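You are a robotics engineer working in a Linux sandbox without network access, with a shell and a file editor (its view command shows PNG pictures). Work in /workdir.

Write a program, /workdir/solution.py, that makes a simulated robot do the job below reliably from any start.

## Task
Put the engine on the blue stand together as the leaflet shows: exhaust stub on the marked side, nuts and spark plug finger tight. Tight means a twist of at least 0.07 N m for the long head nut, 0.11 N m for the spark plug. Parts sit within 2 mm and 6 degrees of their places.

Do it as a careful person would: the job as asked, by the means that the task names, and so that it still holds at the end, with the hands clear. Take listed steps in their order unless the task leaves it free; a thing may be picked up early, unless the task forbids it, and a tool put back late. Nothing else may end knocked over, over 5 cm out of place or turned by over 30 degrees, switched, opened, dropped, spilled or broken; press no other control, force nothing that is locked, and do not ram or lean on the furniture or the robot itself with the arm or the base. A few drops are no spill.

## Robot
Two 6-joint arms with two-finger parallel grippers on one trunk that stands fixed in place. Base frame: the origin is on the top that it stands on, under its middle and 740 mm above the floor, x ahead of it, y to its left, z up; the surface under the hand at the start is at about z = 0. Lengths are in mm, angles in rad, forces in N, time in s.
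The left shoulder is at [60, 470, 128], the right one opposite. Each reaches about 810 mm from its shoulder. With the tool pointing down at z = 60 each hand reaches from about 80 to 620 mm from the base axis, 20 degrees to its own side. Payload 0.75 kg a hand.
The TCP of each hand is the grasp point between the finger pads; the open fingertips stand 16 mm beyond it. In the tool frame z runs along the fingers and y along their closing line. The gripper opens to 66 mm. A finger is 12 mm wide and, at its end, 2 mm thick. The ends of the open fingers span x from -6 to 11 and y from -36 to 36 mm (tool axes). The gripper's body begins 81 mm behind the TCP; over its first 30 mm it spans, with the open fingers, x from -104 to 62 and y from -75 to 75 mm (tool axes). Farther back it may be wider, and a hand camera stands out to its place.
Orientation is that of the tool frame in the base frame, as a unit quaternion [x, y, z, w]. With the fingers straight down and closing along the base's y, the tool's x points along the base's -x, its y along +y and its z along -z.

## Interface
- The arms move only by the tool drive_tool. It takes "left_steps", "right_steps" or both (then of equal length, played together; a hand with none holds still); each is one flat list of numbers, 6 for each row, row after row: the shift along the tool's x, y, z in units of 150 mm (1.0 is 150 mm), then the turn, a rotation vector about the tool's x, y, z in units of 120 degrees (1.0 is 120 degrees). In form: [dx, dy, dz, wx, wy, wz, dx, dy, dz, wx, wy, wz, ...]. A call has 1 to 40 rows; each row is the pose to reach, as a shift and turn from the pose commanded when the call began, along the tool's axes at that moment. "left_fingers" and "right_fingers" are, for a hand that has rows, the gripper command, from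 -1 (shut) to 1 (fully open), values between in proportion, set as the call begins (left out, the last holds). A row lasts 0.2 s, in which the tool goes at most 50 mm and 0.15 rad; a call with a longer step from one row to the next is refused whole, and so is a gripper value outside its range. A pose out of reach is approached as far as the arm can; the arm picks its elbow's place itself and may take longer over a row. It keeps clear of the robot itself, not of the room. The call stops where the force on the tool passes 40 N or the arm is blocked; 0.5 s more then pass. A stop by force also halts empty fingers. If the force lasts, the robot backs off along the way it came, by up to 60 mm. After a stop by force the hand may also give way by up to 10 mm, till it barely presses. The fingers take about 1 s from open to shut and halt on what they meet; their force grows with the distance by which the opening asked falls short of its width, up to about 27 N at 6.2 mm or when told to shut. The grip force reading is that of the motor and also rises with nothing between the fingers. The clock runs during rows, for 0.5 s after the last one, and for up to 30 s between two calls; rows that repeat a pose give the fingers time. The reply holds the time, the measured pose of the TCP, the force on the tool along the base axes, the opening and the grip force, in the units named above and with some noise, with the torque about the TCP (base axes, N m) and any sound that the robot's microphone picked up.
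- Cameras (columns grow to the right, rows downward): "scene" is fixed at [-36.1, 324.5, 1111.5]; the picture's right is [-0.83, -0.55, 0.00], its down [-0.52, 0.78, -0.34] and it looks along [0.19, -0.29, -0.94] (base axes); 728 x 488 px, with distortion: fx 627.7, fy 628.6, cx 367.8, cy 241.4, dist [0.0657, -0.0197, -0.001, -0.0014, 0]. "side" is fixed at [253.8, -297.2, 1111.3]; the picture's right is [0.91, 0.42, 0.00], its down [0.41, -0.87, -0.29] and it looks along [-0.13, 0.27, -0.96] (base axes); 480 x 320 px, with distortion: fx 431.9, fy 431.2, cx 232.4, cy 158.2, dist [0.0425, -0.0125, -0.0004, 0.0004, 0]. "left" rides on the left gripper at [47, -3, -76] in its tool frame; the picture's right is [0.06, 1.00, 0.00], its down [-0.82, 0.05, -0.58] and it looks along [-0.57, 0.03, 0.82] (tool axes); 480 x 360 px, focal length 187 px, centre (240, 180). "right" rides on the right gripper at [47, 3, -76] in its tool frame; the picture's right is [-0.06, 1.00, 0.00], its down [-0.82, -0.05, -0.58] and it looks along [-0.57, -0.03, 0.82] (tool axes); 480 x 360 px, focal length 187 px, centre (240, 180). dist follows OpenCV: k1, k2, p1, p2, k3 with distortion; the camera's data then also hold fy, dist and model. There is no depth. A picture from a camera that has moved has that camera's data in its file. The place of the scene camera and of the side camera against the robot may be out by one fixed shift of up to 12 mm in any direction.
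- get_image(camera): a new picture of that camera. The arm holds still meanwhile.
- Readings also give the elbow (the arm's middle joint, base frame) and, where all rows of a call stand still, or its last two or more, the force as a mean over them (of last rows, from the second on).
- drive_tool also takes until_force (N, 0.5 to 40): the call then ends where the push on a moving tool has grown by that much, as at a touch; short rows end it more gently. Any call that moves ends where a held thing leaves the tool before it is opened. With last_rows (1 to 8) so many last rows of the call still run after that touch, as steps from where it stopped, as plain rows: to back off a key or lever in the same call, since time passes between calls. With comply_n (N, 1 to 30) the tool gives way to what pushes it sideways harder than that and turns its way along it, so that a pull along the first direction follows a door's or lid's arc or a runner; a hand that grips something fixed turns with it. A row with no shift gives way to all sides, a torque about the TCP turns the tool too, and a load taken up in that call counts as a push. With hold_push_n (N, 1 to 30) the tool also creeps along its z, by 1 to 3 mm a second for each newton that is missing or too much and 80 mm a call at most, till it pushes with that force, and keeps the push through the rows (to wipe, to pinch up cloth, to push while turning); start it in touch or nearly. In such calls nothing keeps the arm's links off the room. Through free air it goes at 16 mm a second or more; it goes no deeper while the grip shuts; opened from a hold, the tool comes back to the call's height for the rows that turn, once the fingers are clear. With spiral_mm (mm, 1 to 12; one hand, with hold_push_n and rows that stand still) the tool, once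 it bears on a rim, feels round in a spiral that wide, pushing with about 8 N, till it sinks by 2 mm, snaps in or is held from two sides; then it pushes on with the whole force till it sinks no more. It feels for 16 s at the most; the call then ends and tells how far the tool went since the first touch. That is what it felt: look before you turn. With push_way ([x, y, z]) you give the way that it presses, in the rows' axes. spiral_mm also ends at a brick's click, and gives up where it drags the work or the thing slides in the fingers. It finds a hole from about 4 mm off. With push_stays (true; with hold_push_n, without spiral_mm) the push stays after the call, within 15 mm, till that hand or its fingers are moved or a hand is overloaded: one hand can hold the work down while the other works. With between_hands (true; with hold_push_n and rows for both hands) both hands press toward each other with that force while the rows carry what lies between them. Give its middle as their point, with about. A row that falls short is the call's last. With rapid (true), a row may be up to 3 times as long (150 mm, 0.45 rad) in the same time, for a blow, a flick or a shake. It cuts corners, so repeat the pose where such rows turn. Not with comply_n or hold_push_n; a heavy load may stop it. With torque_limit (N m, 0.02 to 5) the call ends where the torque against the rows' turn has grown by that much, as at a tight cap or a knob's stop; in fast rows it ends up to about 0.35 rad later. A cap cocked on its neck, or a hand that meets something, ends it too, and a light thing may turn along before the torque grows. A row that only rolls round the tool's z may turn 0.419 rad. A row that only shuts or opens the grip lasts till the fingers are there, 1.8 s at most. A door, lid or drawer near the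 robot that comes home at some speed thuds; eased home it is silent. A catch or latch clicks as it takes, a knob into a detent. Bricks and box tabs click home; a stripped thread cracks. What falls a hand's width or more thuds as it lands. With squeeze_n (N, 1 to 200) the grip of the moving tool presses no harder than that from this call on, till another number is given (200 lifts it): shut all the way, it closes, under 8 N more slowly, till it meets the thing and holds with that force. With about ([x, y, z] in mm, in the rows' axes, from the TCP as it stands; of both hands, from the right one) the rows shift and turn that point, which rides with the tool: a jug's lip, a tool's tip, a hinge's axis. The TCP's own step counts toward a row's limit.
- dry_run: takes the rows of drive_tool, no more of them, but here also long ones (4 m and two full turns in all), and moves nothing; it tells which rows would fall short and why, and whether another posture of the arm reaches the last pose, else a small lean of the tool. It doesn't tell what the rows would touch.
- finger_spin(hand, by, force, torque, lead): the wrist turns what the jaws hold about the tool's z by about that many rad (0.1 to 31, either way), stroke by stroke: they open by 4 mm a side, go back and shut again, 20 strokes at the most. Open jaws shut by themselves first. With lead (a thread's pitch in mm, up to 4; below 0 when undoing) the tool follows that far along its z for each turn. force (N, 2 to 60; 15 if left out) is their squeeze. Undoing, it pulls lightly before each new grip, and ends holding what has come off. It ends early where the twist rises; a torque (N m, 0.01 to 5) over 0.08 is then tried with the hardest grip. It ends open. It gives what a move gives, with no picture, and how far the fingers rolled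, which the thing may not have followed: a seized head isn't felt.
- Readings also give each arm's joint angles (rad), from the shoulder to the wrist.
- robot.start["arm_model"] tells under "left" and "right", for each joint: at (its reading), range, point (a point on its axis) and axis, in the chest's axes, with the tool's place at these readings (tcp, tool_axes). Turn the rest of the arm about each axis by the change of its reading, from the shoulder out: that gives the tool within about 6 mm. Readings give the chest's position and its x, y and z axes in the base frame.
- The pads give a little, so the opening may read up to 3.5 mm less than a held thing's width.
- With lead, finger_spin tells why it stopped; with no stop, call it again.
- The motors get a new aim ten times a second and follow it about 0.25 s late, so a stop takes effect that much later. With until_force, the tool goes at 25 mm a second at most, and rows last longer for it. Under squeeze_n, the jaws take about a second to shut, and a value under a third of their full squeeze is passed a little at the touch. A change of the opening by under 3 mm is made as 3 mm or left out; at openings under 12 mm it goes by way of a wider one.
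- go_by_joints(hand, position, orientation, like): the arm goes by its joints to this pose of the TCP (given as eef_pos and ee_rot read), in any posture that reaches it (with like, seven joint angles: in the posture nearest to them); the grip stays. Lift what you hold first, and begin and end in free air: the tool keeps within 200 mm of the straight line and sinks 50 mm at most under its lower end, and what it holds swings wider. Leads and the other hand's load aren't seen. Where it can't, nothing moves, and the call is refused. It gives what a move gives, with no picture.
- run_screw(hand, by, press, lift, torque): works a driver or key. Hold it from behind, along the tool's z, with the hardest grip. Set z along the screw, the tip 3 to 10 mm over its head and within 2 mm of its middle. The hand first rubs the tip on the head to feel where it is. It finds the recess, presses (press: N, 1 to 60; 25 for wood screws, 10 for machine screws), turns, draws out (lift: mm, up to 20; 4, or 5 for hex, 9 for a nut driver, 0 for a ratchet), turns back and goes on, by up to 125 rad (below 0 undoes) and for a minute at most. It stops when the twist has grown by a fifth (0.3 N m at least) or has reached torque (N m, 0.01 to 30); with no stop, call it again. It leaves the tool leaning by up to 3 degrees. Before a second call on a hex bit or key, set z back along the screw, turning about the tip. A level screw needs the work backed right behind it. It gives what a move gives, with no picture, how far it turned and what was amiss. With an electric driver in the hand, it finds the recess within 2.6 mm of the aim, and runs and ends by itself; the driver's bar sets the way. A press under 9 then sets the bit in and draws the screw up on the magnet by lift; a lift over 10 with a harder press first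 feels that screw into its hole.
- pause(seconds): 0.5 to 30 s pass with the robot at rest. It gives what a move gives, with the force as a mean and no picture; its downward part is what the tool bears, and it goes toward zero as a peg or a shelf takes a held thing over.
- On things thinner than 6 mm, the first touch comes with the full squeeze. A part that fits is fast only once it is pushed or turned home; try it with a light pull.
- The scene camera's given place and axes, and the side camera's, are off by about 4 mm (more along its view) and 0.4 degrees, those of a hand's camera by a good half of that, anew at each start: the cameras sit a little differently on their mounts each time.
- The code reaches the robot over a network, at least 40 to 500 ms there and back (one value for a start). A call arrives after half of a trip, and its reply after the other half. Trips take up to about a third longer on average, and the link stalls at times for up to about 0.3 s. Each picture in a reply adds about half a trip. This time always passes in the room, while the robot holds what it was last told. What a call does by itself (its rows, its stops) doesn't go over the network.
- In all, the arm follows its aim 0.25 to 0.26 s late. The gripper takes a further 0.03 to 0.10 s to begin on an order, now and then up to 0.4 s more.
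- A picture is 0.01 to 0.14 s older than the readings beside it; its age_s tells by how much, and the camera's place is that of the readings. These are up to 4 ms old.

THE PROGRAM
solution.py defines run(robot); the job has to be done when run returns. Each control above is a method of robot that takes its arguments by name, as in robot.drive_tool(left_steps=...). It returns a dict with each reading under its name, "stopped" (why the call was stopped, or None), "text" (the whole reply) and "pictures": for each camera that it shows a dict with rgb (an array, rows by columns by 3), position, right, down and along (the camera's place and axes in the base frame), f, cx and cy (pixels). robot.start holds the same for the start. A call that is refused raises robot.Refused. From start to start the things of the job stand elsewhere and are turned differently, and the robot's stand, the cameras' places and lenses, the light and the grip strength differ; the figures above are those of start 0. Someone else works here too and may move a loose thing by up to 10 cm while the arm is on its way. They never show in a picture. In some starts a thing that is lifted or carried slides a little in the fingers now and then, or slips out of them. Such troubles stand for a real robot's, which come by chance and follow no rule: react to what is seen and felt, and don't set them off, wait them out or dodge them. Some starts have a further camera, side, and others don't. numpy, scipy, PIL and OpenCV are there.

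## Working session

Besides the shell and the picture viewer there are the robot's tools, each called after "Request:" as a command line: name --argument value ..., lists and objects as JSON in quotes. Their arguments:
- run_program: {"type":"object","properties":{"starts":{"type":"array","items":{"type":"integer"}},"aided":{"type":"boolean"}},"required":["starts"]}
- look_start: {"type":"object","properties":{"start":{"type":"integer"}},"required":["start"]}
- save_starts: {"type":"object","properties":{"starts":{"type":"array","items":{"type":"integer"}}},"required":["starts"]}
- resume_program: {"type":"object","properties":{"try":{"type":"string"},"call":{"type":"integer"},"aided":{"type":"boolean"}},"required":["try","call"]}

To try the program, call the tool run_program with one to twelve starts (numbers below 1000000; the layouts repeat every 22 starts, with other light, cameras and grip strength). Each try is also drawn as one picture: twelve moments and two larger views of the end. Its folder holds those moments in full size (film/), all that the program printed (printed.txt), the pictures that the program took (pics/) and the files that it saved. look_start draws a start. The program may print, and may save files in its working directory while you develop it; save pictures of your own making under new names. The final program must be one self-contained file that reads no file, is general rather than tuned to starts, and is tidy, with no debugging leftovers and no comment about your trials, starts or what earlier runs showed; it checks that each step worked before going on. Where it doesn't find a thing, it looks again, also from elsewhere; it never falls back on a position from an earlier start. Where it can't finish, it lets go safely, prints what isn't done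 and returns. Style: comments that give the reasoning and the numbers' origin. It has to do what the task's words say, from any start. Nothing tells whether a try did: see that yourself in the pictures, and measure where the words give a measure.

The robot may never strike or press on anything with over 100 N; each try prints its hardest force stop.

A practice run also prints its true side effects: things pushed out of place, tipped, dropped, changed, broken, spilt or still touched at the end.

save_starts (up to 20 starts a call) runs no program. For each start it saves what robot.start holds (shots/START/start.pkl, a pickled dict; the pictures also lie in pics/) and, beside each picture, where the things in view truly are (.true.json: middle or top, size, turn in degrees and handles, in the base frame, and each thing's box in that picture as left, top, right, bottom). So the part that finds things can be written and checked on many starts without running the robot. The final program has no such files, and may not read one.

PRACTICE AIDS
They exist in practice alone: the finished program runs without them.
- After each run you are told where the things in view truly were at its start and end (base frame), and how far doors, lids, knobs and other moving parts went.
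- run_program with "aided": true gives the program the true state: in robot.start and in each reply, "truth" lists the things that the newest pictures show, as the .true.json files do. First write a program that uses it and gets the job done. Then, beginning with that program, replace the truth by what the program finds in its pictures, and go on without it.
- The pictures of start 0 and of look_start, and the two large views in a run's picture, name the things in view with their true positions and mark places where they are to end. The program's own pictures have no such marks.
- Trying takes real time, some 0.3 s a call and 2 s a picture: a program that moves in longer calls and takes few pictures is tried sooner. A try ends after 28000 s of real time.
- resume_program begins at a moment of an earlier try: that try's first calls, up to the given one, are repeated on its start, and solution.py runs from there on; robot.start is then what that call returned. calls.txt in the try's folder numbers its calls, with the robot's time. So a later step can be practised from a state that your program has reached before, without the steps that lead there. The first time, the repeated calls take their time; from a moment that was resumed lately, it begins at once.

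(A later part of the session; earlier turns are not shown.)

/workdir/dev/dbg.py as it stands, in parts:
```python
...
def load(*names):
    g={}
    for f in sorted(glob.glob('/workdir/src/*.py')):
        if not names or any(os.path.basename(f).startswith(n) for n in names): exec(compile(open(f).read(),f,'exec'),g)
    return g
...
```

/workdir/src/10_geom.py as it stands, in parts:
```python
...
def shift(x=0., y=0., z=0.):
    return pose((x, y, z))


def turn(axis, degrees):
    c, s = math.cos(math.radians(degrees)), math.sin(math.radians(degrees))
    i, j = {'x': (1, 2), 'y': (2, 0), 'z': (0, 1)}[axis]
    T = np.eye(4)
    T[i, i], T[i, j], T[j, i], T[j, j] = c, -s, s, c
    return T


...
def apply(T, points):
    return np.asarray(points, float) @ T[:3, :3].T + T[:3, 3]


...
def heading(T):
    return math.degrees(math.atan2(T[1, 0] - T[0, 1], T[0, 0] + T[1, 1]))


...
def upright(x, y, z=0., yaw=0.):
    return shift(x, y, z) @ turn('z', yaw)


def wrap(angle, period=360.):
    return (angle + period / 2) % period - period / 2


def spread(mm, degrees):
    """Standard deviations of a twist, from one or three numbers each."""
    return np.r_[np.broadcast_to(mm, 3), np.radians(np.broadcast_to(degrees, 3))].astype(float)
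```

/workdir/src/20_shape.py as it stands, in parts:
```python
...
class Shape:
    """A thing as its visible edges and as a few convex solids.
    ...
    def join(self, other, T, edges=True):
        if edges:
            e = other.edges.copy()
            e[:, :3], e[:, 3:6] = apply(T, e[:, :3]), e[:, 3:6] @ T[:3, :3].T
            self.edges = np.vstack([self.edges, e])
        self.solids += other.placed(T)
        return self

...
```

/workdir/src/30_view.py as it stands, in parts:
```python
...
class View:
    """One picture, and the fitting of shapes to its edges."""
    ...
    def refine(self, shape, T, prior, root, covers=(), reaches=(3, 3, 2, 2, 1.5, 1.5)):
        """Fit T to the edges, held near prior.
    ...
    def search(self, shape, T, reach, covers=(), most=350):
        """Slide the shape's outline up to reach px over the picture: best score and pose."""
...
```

```bash
cd /workdir; grep -E "real|^-?[0-9]" runs/009*/printed.txt | tr '\n' ';'; python3 - <<'EOF'
import pickle,numpy as np,cv2
o=pickle.load(open('runs/009_start22/fr.pkl','rb'))
np.set_printoptions(linewidth=200,suppress=True)
for side in('right','left'):
    r=[x for x in o if x[0]==side]
    for i,x in enumerate(r):
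        if side=='right' or i in(6,18) or i>=24: print(side,round(x[1],1),round(x[2][0]*1e3),np.round((x[3]-x[2])*1e3,1),x[5])
EOF
```

```text
real 43.26482057571411;1 66.0 0.0 0.9;0.5 50.0 0.1 1.6;0 33.0 0.0 1.5;-0.5 17.0 0.1 1.6;-0.7 10.0 0.0 1.7;-0.9 4.0 0.1 1.4;-1 0.0 20.7 1.3;-0.8 6.0 0.0 1.5;-0.4 20.0 0.0 1.4;real 60.805909872055054;real 47.80696654319763;1 66.0 0.0 1.0;0.5 50.0 0.1 1.5;0 33.0 0.0 1.5;-0.5 16.0 0.1 1.5;-0.7 10.0 0.1 1.4;-0.9 4.0 0.0 1.4;-1 0.0 21.1 1.3;-0.8 6.0 0.0 1.5;-0.4 20.0 0.0 1.4;real 63.31269407272339;right 2.6 0 [-3.7  5.8  0.9 -1.   6.6  1.9] [0.3, 0.2, 1.7]
right 3.6 6 [-6.5  1.9  2.8 -0.8  0.4 -1.8] [0.4, 0.9, 1.1]
right 4.5 12 [-5.3  1.6  5.5 -0.8 -5.5 -0.5] [0.5, 0.0, 1.2]
right 5.5 18 [-5.2  4.8  2.8 -0.9  3.3 -1.2] [-0.4, -0.1, 0.2]
right 6.5 24 [-5.8  4.3  6.5 -0.9 -1.   1.7] [0.2, -1.7, 0.3]
right 7.4 30 [-5.9  2.6  4.9 -2.1 -4.9 -1.1] [0.2, -0.1, 1.0]
right 8.4 36 [-5.4  4.6  5.  -0.8 -0.8 -5.3] [0.3, -0.9, -0.2]
right 9.4 30 [ 1.1 14.  12.5 -2.4  0.7  3.5] [0.7, 0.7, -1.1]
right 10.3 24 [ 7.5 19.1 16.7 -2.5  1.3 10.1] [-1.1, -1.1, -1.2]
right 11.3 18 [ 7.2 25.9 15.2  1.9  3.6  7.2] [-0.6, -0.2, -0.6]
right 12.3 12 [ 3.3 23.6 17.6  5.3  1.9  4.5] [-0.2, 0.6, -0.7]
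right 13.2 6 [ 7.8 22.2 17.5 -2.  -0.9  7.7] [0.2, 1.7, -1.0]
right 14.1 0 [ 3.5 26.1 13.7  3.8  6.4  1.6] [-0.1, 0.0, -0.9]
right 15.1 -6 [ 6.7 23.6 19.7 -1.5 -0.4  2.1] [-0.6, 0.5, -1.2]
right 16.0 -12 [ 4.2 24.5 15.9  2.2  3.7  1.5] [0.4, 0.4, -0.9]
right 16.9 -18 [ 5.  25.1 16.6  3.9  4.7  2. ] [0.0, 0.5, -1.4]
right 17.8 -24 [ 6.9 25.2 15.1  1.3  5.7  4.9] [-0.5, 0.6, -1.4]
right 18.8 -30 [ 8.3 24.7 17.4 -2.3  5.2  5. ] [1.1, 0.4, -1.9]
right 19.7 -36 [ 2.7 21.9 21.   4.2  1.8 -1. ] [-0.7, 1.2, -1.4]
right 20.7 -30 [-2.7 14.5 13.5 -2.4 -5.7 -6.4] [1.5, 3.1, 0.2]
right 21.6 -24 [-1.6  9.4  8.6 -1.2 -2.5 -5.6] [1.5, 0.3, 1.0]
right 22.6 -18 [-2.3  4.4  4.4 -4.4  0.4 -3. ] [0.8, 0.2, 0.4]
right 23.5 -12 [-3.7  3.9  5.  -0.9 -0.7 -2.1] [-1.0, 0.8, 0.7]
right 24.4 -6 [-5.4  2.8  5.5 -1.3 -0.8 -3.6] [0.2, -0.1, 0.0]
right 25.4 0 [-3.9  4.2  5.3 -4.2 -1.2 -0.4] [-0.4, 0.2, 0.7]
right 28.1 0 [-3.   4.8  6.2 -4.4 -2.7  0.6] [0.3, -0.6, 0.8]
right 30.9 0 [-2.3  6.1  6.  -5.1 -1.   1.4] [-0.4, -0.8, 0.4]
right 33.6 0 [-1.7  5.1  9.1 -5.3 -3.1  2. ] [0.2, 0.2, 1.6]
right 34.9 30 [-1.3  2.6  7.1  1.  -2.1 -0.5] [-0.5, -1.0, 0.6]
right 35.9 0 [ 5.8 19.1 26.   0.5 -2.2  8.2] [-0.2, 0.6, -1.0]
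right 36.8 0 [ 5.8 18.3 22.1  0.  -1.9  6.4] [0.4, 0.4, -1.0]
right 37.7 0 [ 5.6 18.7 20.7  0.1 -0.8  6.2] [0.2, 1.1, -0.8]
right 42.5 0 [ 3.7 18.1 18.1  1.2 -0.7  3.1] [-0.5, 0.9, -0.7]
right 43.6 -30 [ 5.4 24.9 12.8  2.7  8.6  4.6] [0.7, 1.6, -0.6]
right 44.5 0 [-5.2  0.9  5.  -2.3 -3.5 -5.8] [0.8, -0.1, 1.1]
right 45.5 0 [-5.2  1.1  5.7 -1.2 -2.6 -5. ] [0.3, -0.7, 1.4]
right 46.4 0 [-4.4  1.4  6.  -1.5 -3.2 -4.2] [0.4, -0.5, 0.9]
right 51.2 0 [-5.7  1.7  8.4  1.5 -2.5 -7.7] [0.3, -0.3, 0.5]
left 73.4 36 [-11.    3.6   0.4   2.9  -4.8 -12.5] [1.3, 0.0, 2.5]
left 85.0 -36 [ 5.6 17.7 13.5 -0.5  7.   1.4] [-0.3, -0.6, -2.5]
left 90.8 0 [-4.3 -2.   5.  -5.7 -2.7 -1.5] [0.9, -0.3, 1.2]
left 93.6 0 [-3.5 -3.9  8.3 -6.1 -4.2 -0.4] [0.6, 1.5, 1.3]
left 96.3 0 [-1.7 -2.9  8.5 -8.5 -2.5  4.1] [1.1, 0.1, 0.8]
left 99.1 0 [-1.  -1.9  8.5 -7.3 -1.7  4.1] [0.0, 1.1, -0.5]
left 100.3 30 [-7.3  6.6 -6.1 -0.9  4.2 -4.2] [1.2, -0.2, 0.6]
left 101.4 0 [ 1.9 15.2 14.5  3.6  3.2 -3.5] [0.0, 1.4, -2.1]
left 102.3 0 [ 3.1 15.3 12.9 -0.9  3.6 -0. ] [-0.8, 0.6, -2.3]
left 103.2 0 [ 3.2 15.5 11.8 -1.   4.4  0.1] [-0.9, -0.5, -2.0]
left 108.0 0 [ 3.3 14.3  9.7 -3.9  4.1  2.3] [-0.2, 0.1, -1.3]
left 109.1 -30 [ 7.2 20.5 13.9  1.   4.1  6.1] [-0.3, 0.0, -2.0]
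left 110.1 0 [ -9.5  -0.5  -0.1   3.8   1.1 -15. ] [1.2, 0.1, 1.0]
left 111.0 0 [-10.1   1.5   1.7   6.9   1.  -17.8] [0.0, 0.0, 1.3]
left 112.0 0 [ -8.3   1.7   1.7   3.3   1.6 -13.4] [0.7, 0.1, 1.0]
left 116.7 0 [ -7.4   2.3   3.2   4.1   1.4 -12.2] [0.9, 1.2, 1.3]
```

```bash
cd /workdir
cat > dev/s1.py <<'EOF'
from dbg import *
globals().update(load('1','2','3'))
import json,time
def comp(base,lst):
    s=Shape(); s.join(SHAPES[base],np.eye(4))
    for n,T in lst: s.join(SHAPES[n],T)
    return s
def survey(v,shape,xs,ys,yaws,z=0):
    back=inv(v.place); c=[]
    for x in xs:
        for y in ys:
            d=apply(back,(x,y,z))[2]; reach=int(60*v.focal[0]/d)
            for yaw in yaws:
                sc,T=v.search(shape,back@upright(x,y,z,yaw),reach,most=150)
                c.append((sc,T,yaw))
    c.sort(key=lambda x:-x[0]); out=[]
    mid=shape.edges[:,:3].mean(0)
    for sc,T,yaw in c[:8]:
        p=apply(v.place@T,mid); o=v.place[:3,3]; p=o+(p-o)*(z+mid[2]-o[2])/(p[2]-o[2])
        W=upright(p[0],p[1],z,yaw)@shift(-mid[0],-mid[1])
        sc,T=max((v.search(shape,back@W@turn('z',a),5) for a in(-4,-2,0,2,4)),key=lambda x:x[0])
        T,share,_=v.refine(shape,T,T,np.diag(1/spread((10,10,3),(.3,.3,5))))
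        W=v.place@T; out.append((share,sc,W))
    return max(out,key=lambda x:x[0])
B=comp('board',ON_BOARD); G=comp('rest',ON_REST)
for i in range(int(sys.argv[1]),22,2):
    s=pickle.load(open(f'/workdir/shots/{i}/start.pkl','rb')); T={}
    for f in glob.glob(f'/workdir/shots/{i}/pics/*.true.json'):
        for t in json.load(open(f))['things']: T[t['name']]=t
    for cam in('scene','side'):
        v=View(s['pictures'][cam]); t0=time.time(); line=f'{i} {cam[:2]}'
        sh,sc,W=survey(v,SHAPES['crankcase'],(150,250),(-50,50),range(-32,33,8),DECK)
        line+=' eng %.2f %4.0f %4.0f %4.0f'%(sh,W[0,3],W[1,3],heading(W))
        for n,S,xs,ys,yaws,ref,off in(('cyl',SHAPES['cylinder'],(180,280),(130,230,330),range(-180,0,10),'cylinder',(0,-5,0)),('head',SHAPES['head'],(180,280),(230,330,430),range(-180,0,8),'cylinder head',(0,0,0)),
            ('gask',G,(20,120),(150,250),range(-138,-40,6),'base gasket',(-52,0,0)),('board',B,(50,150,250),(-150,-250,-350),range(-140,-40,5),'spark plug',(60,-55,0))):
            sh,sc,W=survey(v,S,xs,ys,yaws); p=apply(W,off); t=T[ref]
            line+=' | %s %.2f %4.0f %4.0f %3.0f'%(n,sh,p[0]-t['centre'][0],p[1]-t['centre'][1],wrap(heading(W)-t['yaw'],180))
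        print(line,'%.0fs'%(time.time()-t0))
EOF
cd dev; (OMP_NUM_THREADS=1 python3 s1.py 0 > /tmp/a0 & OMP_NUM_THREADS=1 python3 s1.py 1 > /tmp/a1; wait); cat /tmp/a0 /tmp/a1 | sort -n
```

```text
0 sc eng 0.67  192   18   -0 | cyl 0.87   -8   -2  -0 | head 0.83   -8   -1   0 | gask 0.87   -9   -2  -0 | board 0.66   -8   -3  -0 5s
0 si eng 0.70  193   17   -0 | cyl 0.89   -8   -2   0 | head 0.73   -8   -4   0 | gask 0.80   -8   -2  -0 | board 0.66   -7   -2  -0 4s
1 sc eng 0.73  207   39    0 | cyl 0.41  -24  161 -15 | head 0.76    9   24  -1 | gask 0.77    4   20  -0 | board 0.70    4   19   0 5s
1 si eng 0.59  201   21    7 | cyl 0.87    0    5  -0 | head 0.76    1    6  -0 | gask 0.51   -1    6   0 | board 0.56    1    3   0 4s
2 sc eng 0.61  193    8   -1 | cyl 0.81   -6  -11  -1 | head 0.74   -5  -10  -1 | gask 0.83   -7   -9  -1 | board 0.60  -11  -10  -0 5s
2 si eng 0.77  192   20   -0 | cyl 0.96   -8    1  -0 | head 0.74   -9    1  -0 | gask 0.87   -9    1  -0 | board 0.72   -9    0   0 4s
3 sc eng 0.69  192   14   -0 | cyl 0.85   -8   -4   0 | head 0.75   -8   -4   0 | gask 0.83   -9   -5  -0 | board 0.66   -9   -7  -0 5s
3 si eng 0.68  197   19   -0 | cyl 0.64   -7    2   1 | head 0.29  200 -187  25 | gask 0.43  -15    6   0 | board 0.53   -6    1  -0 4s
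4 sc eng 0.66  195   29   -0 | cyl 0.92   -5    8   0 | head 0.71   -6    9   0 | gask 0.80   -5    8   0 | board 0.64   -5    8  -0 5s
4 si eng 0.64  197   24   -0 | cyl 0.92   -3    9  -0 | head 0.78   -3    9   0 | gask 0.61   -3    6   1 | board 0.61   -1    9  -1 4s
5 sc eng 0.74  196   29   -0 | cyl 0.92   -4   10   1 | head 0.79   -4   11   0 | gask 0.88   -5   10  -0 | board 0.70   -4    9   0 5s
5 si eng 0.59  198   31    0 | cyl 0.69   10    3   0 | head 0.26 -161  -98 -75 | gask 0.59    4    8  -0 | board 0.41    5    4   0 5s
6 sc eng 0.66  192   25   -0 | cyl 0.84   -7    7  -1 | head 0.70   -6    7   0 | gask 0.84   -8    7   0 | board 0.64   -9    5   0 5s
6 si eng 0.54  188   33   -0 | cyl 0.81  -13   12   0 | head 0.28   16 -172  67 | gask 0.71  -13   12   0 | board 0.46   -8    6   0 4s
7 sc eng 0.64  199   10   -0 | cyl 0.87    0  -11  -0 | head 0.79    2  -10   0 | gask 0.85    1  -10  -1 | board 0.65   -2  -10  -1 5s
7 si eng 0.65  198   10   -1 | cyl 0.92   -2   -9  -0 | head 0.80   -1   -9   0 | gask 0.79   -2  -11  -0 | board 0.46   -1   -7  -1 4s
8 sc eng 0.70  192   14    0 | cyl 0.88   -9   -7  -0 | head 0.77  -10   -6   0 | gask 0.84   -9   -7   1 | board 0.68   -6   -5  -0 5s
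8 si eng 0.62  191   16    0 | cyl 0.64   -7   -9  -0 | head 0.30   67 -220 -86 | gask 0.73   -5  -10  -0 | board 0.56   -5  -10  -0 4s
9 sc eng 0.66  191   18   -0 | cyl 0.78   -8   -3  -0 | head 0.75   -7   -2  -0 | gask 0.82   -8   -3  -0 | board 0.65   -9   -2   0 5s
9 si eng 0.50  162   39   -0 | cyl 0.37  -36   18  30 | head 0.24  153 -225 -12 | gask 0.45  -29   15  -6 | board 0.42  -33   19  -0 4s
10 sc eng 0.67  195   27   -0 | cyl 0.72   -5    6   1 | head 0.69   -4    6   0 | gask 0.82   -5    6   1 | board 0.62   -4    6  -0 5s
10 si eng 0.57  192   31   -0 | cyl 0.35    1    3  -1 | head 0.21  125 -204 -78 | gask 0.51   -6    7   1 | board 0.50    1   -0   1 5s
11 sc eng 0.77  206   17   -0 | cyl 0.94    7   -4  -0 | head 0.79    8   -7   0 | gask 0.84    8   -3  -0 | board 0.68    6   -3  -1 4s
11 si eng 0.50  194   31    1 | cyl 0.44   -3    7   1 | head 0.33   -3    6  -1 | gask 0.44   -3    7   1 | board 0.43    0    1  -0 4s
12 sc eng 0.65  198   35    0 | cyl 0.80   -3   13  -0 | head 0.72   -4   13   0 | gask 0.81   -1   13   1 | board 0.63   -0   15  -0 6s
12 si eng 0.57  185   42   -0 | cyl 0.44   -6   12  -0 | head 0.29   78 -234  53 | gask 0.72   -7   13   0 | board 0.49   -7   11  -0 5s
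13 sc eng 0.71  188   19   -1 | cyl 0.90  -11   -0  -0 | head 0.78   -9    1  -1 | gask 0.85  -12    1  -0 | board 0.67  -15   -1  -0 5s
13 si eng 0.60  190   30   -0 | cyl 0.42  -31  171  -7 | head 0.63   -7    7  -1 | gask 0.62   -8    6   1 | board 0.53   -7    8   1 5s
14 sc eng 0.75  198  -23    0 | cyl 0.82   -2    7   1 | head 0.82   -2    8   0 | gask 0.87   -4    7   1 | board 0.67    0    5   0 6s
14 si eng 0.75  193  -26   -0 | cyl 0.90   -7    4   0 | head 0.74   -7    3  -0 | gask 0.78   -8    4   0 | board 0.70   -8    4   0 5s
15 sc eng 0.67  202   18   -0 | cyl 0.86    2   -1   0 | head 0.72    1   -1  -1 | gask 0.80    1   -1  -0 | board 0.68    1   -2  -0 6s
15 si eng 0.54  191   37    0 | cyl 0.45   -2    8  -2 | head 0.24   -6 -181 -47 | gask 0.50   -3    9   1 | board 0.50    4    1  -0 5s
16 sc eng 0.68  206  -77   -0 | cyl 0.74    8    2  -0 | head 0.68    8    1  -1 | gask 0.82    8    3  -0 | board 0.65    6    2  -0 6s
16 si eng 0.42  189  -48  -17 | cyl 0.52   -3   22   4 | head 0.19   73   46  81 | gask 0.52  167 -142  33 | board 0.38  -20   57   0 5s
17 sc eng 0.66  205   18    0 | cyl 0.87    5   -3   0 | head 0.80    4   -2  -0 | gask 0.85    4   -3  -0 | board 0.64    5   -4  -0 6s
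17 si eng 0.74  212   16    0 | cyl 0.94   11   -3   0 | head 0.81   11   -2  -0 | gask 0.86   10   -4  -0 | board 0.70   13   -5  -0 5s
18 sc eng 0.72  202  -79    0 | cyl 0.85    1   -0  -0 | head 0.78   -0   -1   1 | gask 0.84    1   -2   1 | board 0.68    3    0   1 6s
18 si eng 0.52  202  -83    1 | cyl 0.80    3    0  -0 | head 0.71    3    1   0 | gask 0.74    1   -1   1 | board 0.53    3   -4   0 5s
19 sc eng 0.62  139  -27    1 | cyl 0.89  -12    4   0 | head 0.59  -13    4  -0 | gask 0.69  -13    4   0 | board 0.65  -10    3   1 5s
19 si eng 0.61  134  -28   -1 | cyl 0.58  -15   -1  -1 | head 0.24   89 -189 -45 | gask 0.47  -14   -2   1 | board 0.58   -9   -3   1 5s
20 sc eng 0.67  207   18    0 | cyl 0.82    7   -3   1 | head 0.72    6   -4   0 | gask 0.79    7   -3   0 | board 0.65    8   -3  -0 6s
20 si eng 0.57  217   13   -0 | cyl 0.38   54 -289  29 | head 0.42   18   -7   0 | gask 0.56   16   -8   1 | board 0.46   15   -6  -1 5s
21 sc eng 0.73  198   23    0 | cyl 0.81   -2    3   0 | head 0.76   -3    3  -0 | gask 0.67   -3    3   0 | board 0.67   -1    2  -0 6s
21 si eng 0.74  195   25    0 | cyl 0.66  -13    1   0 | head 0.44  -10    2  89 | gask 0.60  -14   -1  -0 | board 0.57  -11    3  -0 5s
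```

```bash
cd /workdir; ls -la . src dev runs; cat src/10_geom.py src/20_shape.py
```

```text
.:
total 48
drwxr-xr-x  9 agent agent 4096 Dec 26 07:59 .
drwxr-xr-x 22 root  root  4096 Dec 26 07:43 ..
drwxr-xr-x  2 agent agent 4096 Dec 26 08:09 dev
drwxr-xr-x  2 agent agent 4096 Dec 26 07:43 pics
drwxr-xr-x  9 agent agent 4096 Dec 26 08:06 runs
drwxr-xr-x 26 agent agent 4096 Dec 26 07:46 shots
-rw-r--r--  1 agent agent 5850 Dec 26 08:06 solution.py
drwxr-xr-x  2 agent agent 4096 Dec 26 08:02 src
drwxr-xr-x  3 agent agent 4096 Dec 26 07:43 start0
drwxr-xr-x  2 agent agent 4096 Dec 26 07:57 v

dev:
total 80
drwxr-xr-x 2 agent agent 4096 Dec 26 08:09 .
drwxr-xr-x 9 agent agent 4096 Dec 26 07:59 ..
-rw-r--r-- 1 agent agent 2172 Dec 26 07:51 base0.py
-rw-r--r-- 1 agent agent  682 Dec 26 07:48 cam.py
-rw-r--r-- 1 agent agent 1332 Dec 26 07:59 dbg.py
-rw-r--r-- 1 agent agent 1227 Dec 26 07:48 e1.py
-rw-r--r-- 1 agent agent  719 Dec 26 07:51 e2.py
-rw-r--r-- 1 agent agent 2156 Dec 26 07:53 e3.py
-rw-r--r-- 1 agent agent 1454 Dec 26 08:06 e4.py
-rw-r--r-- 1 agent agent 2066 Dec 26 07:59 engT.pkl
-rw-r--r-- 1 agent agent 2224 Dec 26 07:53 kin.py
-rw-r--r-- 1 agent agent 1096 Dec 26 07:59 m1.py
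-rw-r--r-- 1 agent agent 2153 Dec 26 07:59 m2.py
-rw-r--r-- 1 agent agent 2461 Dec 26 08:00 m3.py
-rw-r--r-- 1 agent agent  861 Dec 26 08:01 m4.py
-rw-r--r-- 1 agent agent 2808 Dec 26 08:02 m5.py
-rw-r--r-- 1 agent agent 3096 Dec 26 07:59 measure.py
-rw-r--r-- 1 agent agent  723 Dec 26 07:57 mont.py
-rw-r--r-- 1 agent agent 1897 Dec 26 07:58 q1.py
-rw-r--r-- 1 agent agent 2175 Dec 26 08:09 s1.py

runs:
total 36
drwxr-xr-x 9 agent agent 4096 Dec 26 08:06 .
drwxr-xr-x 9 agent agent 4096 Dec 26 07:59 ..
drwxr-xr-x 4 agent agent 4096 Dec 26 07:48 003_start0
drwxr-xr-x 4 agent agent 4096 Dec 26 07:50 004_start0
drwxr-xr-x 4 agent agent 4096 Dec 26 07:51 005_start0
drwxr-xr-x 4 agent agent 4096 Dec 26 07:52 006_start0
drwxr-xr-x 4 agent agent 4096 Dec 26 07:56 007_start22
drwxr-xr-x 4 agent agent 4096 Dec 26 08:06 008_start22
drwxr-xr-x 4 agent agent 4096 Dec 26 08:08 009_start22

src:
total 32
drwxr-xr-x 2 agent agent 4096 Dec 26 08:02 .
drwxr-xr-x 9 agent agent 4096 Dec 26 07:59 ..
-rw-r--r-- 1 agent agent 1774 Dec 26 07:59 10_geom.py
-rw-r--r-- 1 agent agent 3658 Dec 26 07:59 20_shape.py
-rw-r--r-- 1 agent agent 4990 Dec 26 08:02 25_parts.py
-rw-r--r-- 1 agent agent 7906 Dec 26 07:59 30_view.py
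import math
import numpy as np
import cv2
from scipy.spatial.transform import Rotation

# ------------------------------------------------------------------ poses
# A pose is a 4 x 4 matrix; lengths are in mm, angles in degrees unless a
# name or a comment says rad.


def pose(p=(0, 0, 0), R=None):
    T = np.eye(4)
    T[:3, 3] = p
    if R is not None:
        T[:3, :3] = R
    return T


def shift(x=0., y=0., z=0.):
    return pose((x, y, z))


def turn(axis, degrees):
    c, s = math.cos(math.radians(degrees)), math.sin(math.radians(degrees))
    i, j = {'x': (1, 2), 'y': (2, 0), 'z': (0, 1)}[axis]
    T = np.eye(4)
    T[i, i], T[i, j], T[j, i], T[j, j] = c, -s, s, c
    return T


def inv(T):
    return pose(-T[:3, :3].T @ T[:3, 3], T[:3, :3].T)


def apply(T, points):
    return np.asarray(points, float) @ T[:3, :3].T + T[:3, 3]


def twist(v):
    """The pose of a shift v[:3] and a rotation vector v[3:] (rad)."""
    return pose(v[:3], cv2.Rodrigues(np.array(v[3:], float))[0])


def untwist(T):
    return np.r_[T[:3, 3], Rotation.from_matrix(T[:3, :3]).as_rotvec()]


def gap(A, B):
    """Distance and angle between two poses."""
    v = untwist(inv(A) @ B)
    return np.linalg.norm(v[:3]), math.degrees(np.linalg.norm(v[3:]))


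def heading(T):
    return math.degrees(math.atan2(T[1, 0] - T[0, 1], T[0, 0] + T[1, 1]))


def lean(T):
    return math.degrees(math.acos(min(1., T[2, 2])))


def upright(x, y, z=0., yaw=0.):
    return shift(x, y, z) @ turn('z', yaw)


def wrap(angle, period=360.):
    return (angle + period / 2) % period - period / 2


def spread(mm, degrees):
    """Standard deviations of a twist, from one or three numbers each."""
    return np.r_[np.broadcast_to(mm, 3), np.radians(np.broadcast_to(degrees, 3))].astype(float)


# ------------------------------------------------------------------ shapes

class Shape:
    """A thing as its visible edges and as a few convex solids.

    An edge point has a place, a direction and a sign: +1 where the picture is
    brighter to the left of the direction (seen from above), -1 where darker,
    0 where that depends on the light. The side of an upright rod is given by
    the rod's axis and a signed radius, since it moves with the viewpoint.
    """

    def __init__(self, pitch=2.5):
        self.pitch = pitch
        self.edges = np.zeros((0, 9))
        self.solids = []

    def _add(self, P, D, radius=0., sign=0, weight=1.):
        D = np.broadcast_to(D, P.shape)
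        rest = np.tile([radius, sign, weight], (len(P), 1))
        self.edges = np.vstack([self.edges, np.c_[P, D / np.linalg.norm(D, axis=1)[:, None], rest]])

    def _steps(self, length, least=2):
        n = max(least, int(round(length / self.pitch)))
        return (np.arange(n) + .5) / n

    def line(self, a, b, **kind):
        a, b = np.array(a, float), np.array(b, float)
        self._add(a + np.outer(self._steps(np.linalg.norm(b - a)), b - a), b - a, **kind)

    def circle(self, x, y, z, r, start=0, end=360, **kind):
        span = math.radians(end - start)
        a = math.radians(start) + span * self._steps(span * r, int(span * 2.6))
        self._add(np.c_[x + r * np.cos(a), y + r * np.sin(a), z + 0 * a],
                  np.c_[-np.sin(a), np.cos(a), 0 * a], **kind)

    def outline(self, hx, hy, r, z, x=0., y=0., **kind):
        """A level rectangle of half sizes hx, hy with corners of radius r."""
        for k, (sx, sy) in enumerate(((1, 1), (-1, 1), (-1, -1), (1, -1))):
            if r > 0:
                self.circle(x + sx * (hx - r), y + sy * (hy - r), z, r, 90 * k, 90 * k + 90, **kind)
        for s in (1, -1):
            self.line((x + s * hx, y - s * (hy - r), z), (x + s * hx, y + s * (hy - r), z), **kind)
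            self.line((x + s * (hx - r), y + s * hy, z), (x - s * (hx - r), y + s * hy, z), **kind)

    def rod(self, x, y, r, z0, z1, solid=True, **kind):
        for s in (1, -1):
            self.line((x, y, z0), (x, y, z1), radius=s * r, **kind)
        if solid:
            self.block(r, r, r, z0, z1, x, y)

    def block(self, hx, hy, r, z0, z1, x=0., y=0., place=None):
        """A solid with the plan of outline(), as planes n.p + d <= 0."""
        a = np.arange(0, 360, 22.5 if r else 90) * math.pi / 180
        nx, ny = np.cos(a), np.sin(a)
        reach = abs(nx) * (hx - r) + abs(ny) * (hy - r) + r * .985 + nx * x + ny * y
        planes = np.vstack([np.c_[nx, ny, 0 * a, -reach], [0, 0, 1, -z1], [0, 0, -1, z0]])
        self.solids.append(planes if place is None else planes @ inv(place))

    def join(self, other, T, edges=True):
        if edges:
            e = other.edges.copy()
            e[:, :3], e[:, 3:6] = apply(T, e[:, :3]), e[:, 3:6] @ T[:3, :3].T
            self.edges = np.vstack([self.edges, e])
        self.solids += other.placed(T)
        return self

    def placed(self, T):
        back = inv(T)
        return [planes @ back for planes in self.solids]


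def hidden(points, solids, margin=.3):
    """Which points (camera frame) lie behind one of the solids, each shrunk by margin."""
    out = np.zeros(len(points), bool)
    for planes in solids:
        rate, at_eye = points @ planes[:, :3].T, planes[:, 3] + margin
        cross = -at_eye / np.where(abs(rate) < 1e-9, 1e-9, rate)
        enter = np.where(rate <= -1e-9, cross, 0).max(1)
        leave = np.where(rate > -1e-9, cross, 1).min(1)
        out |= enter < np.minimum(leave, 1)
    return out
```

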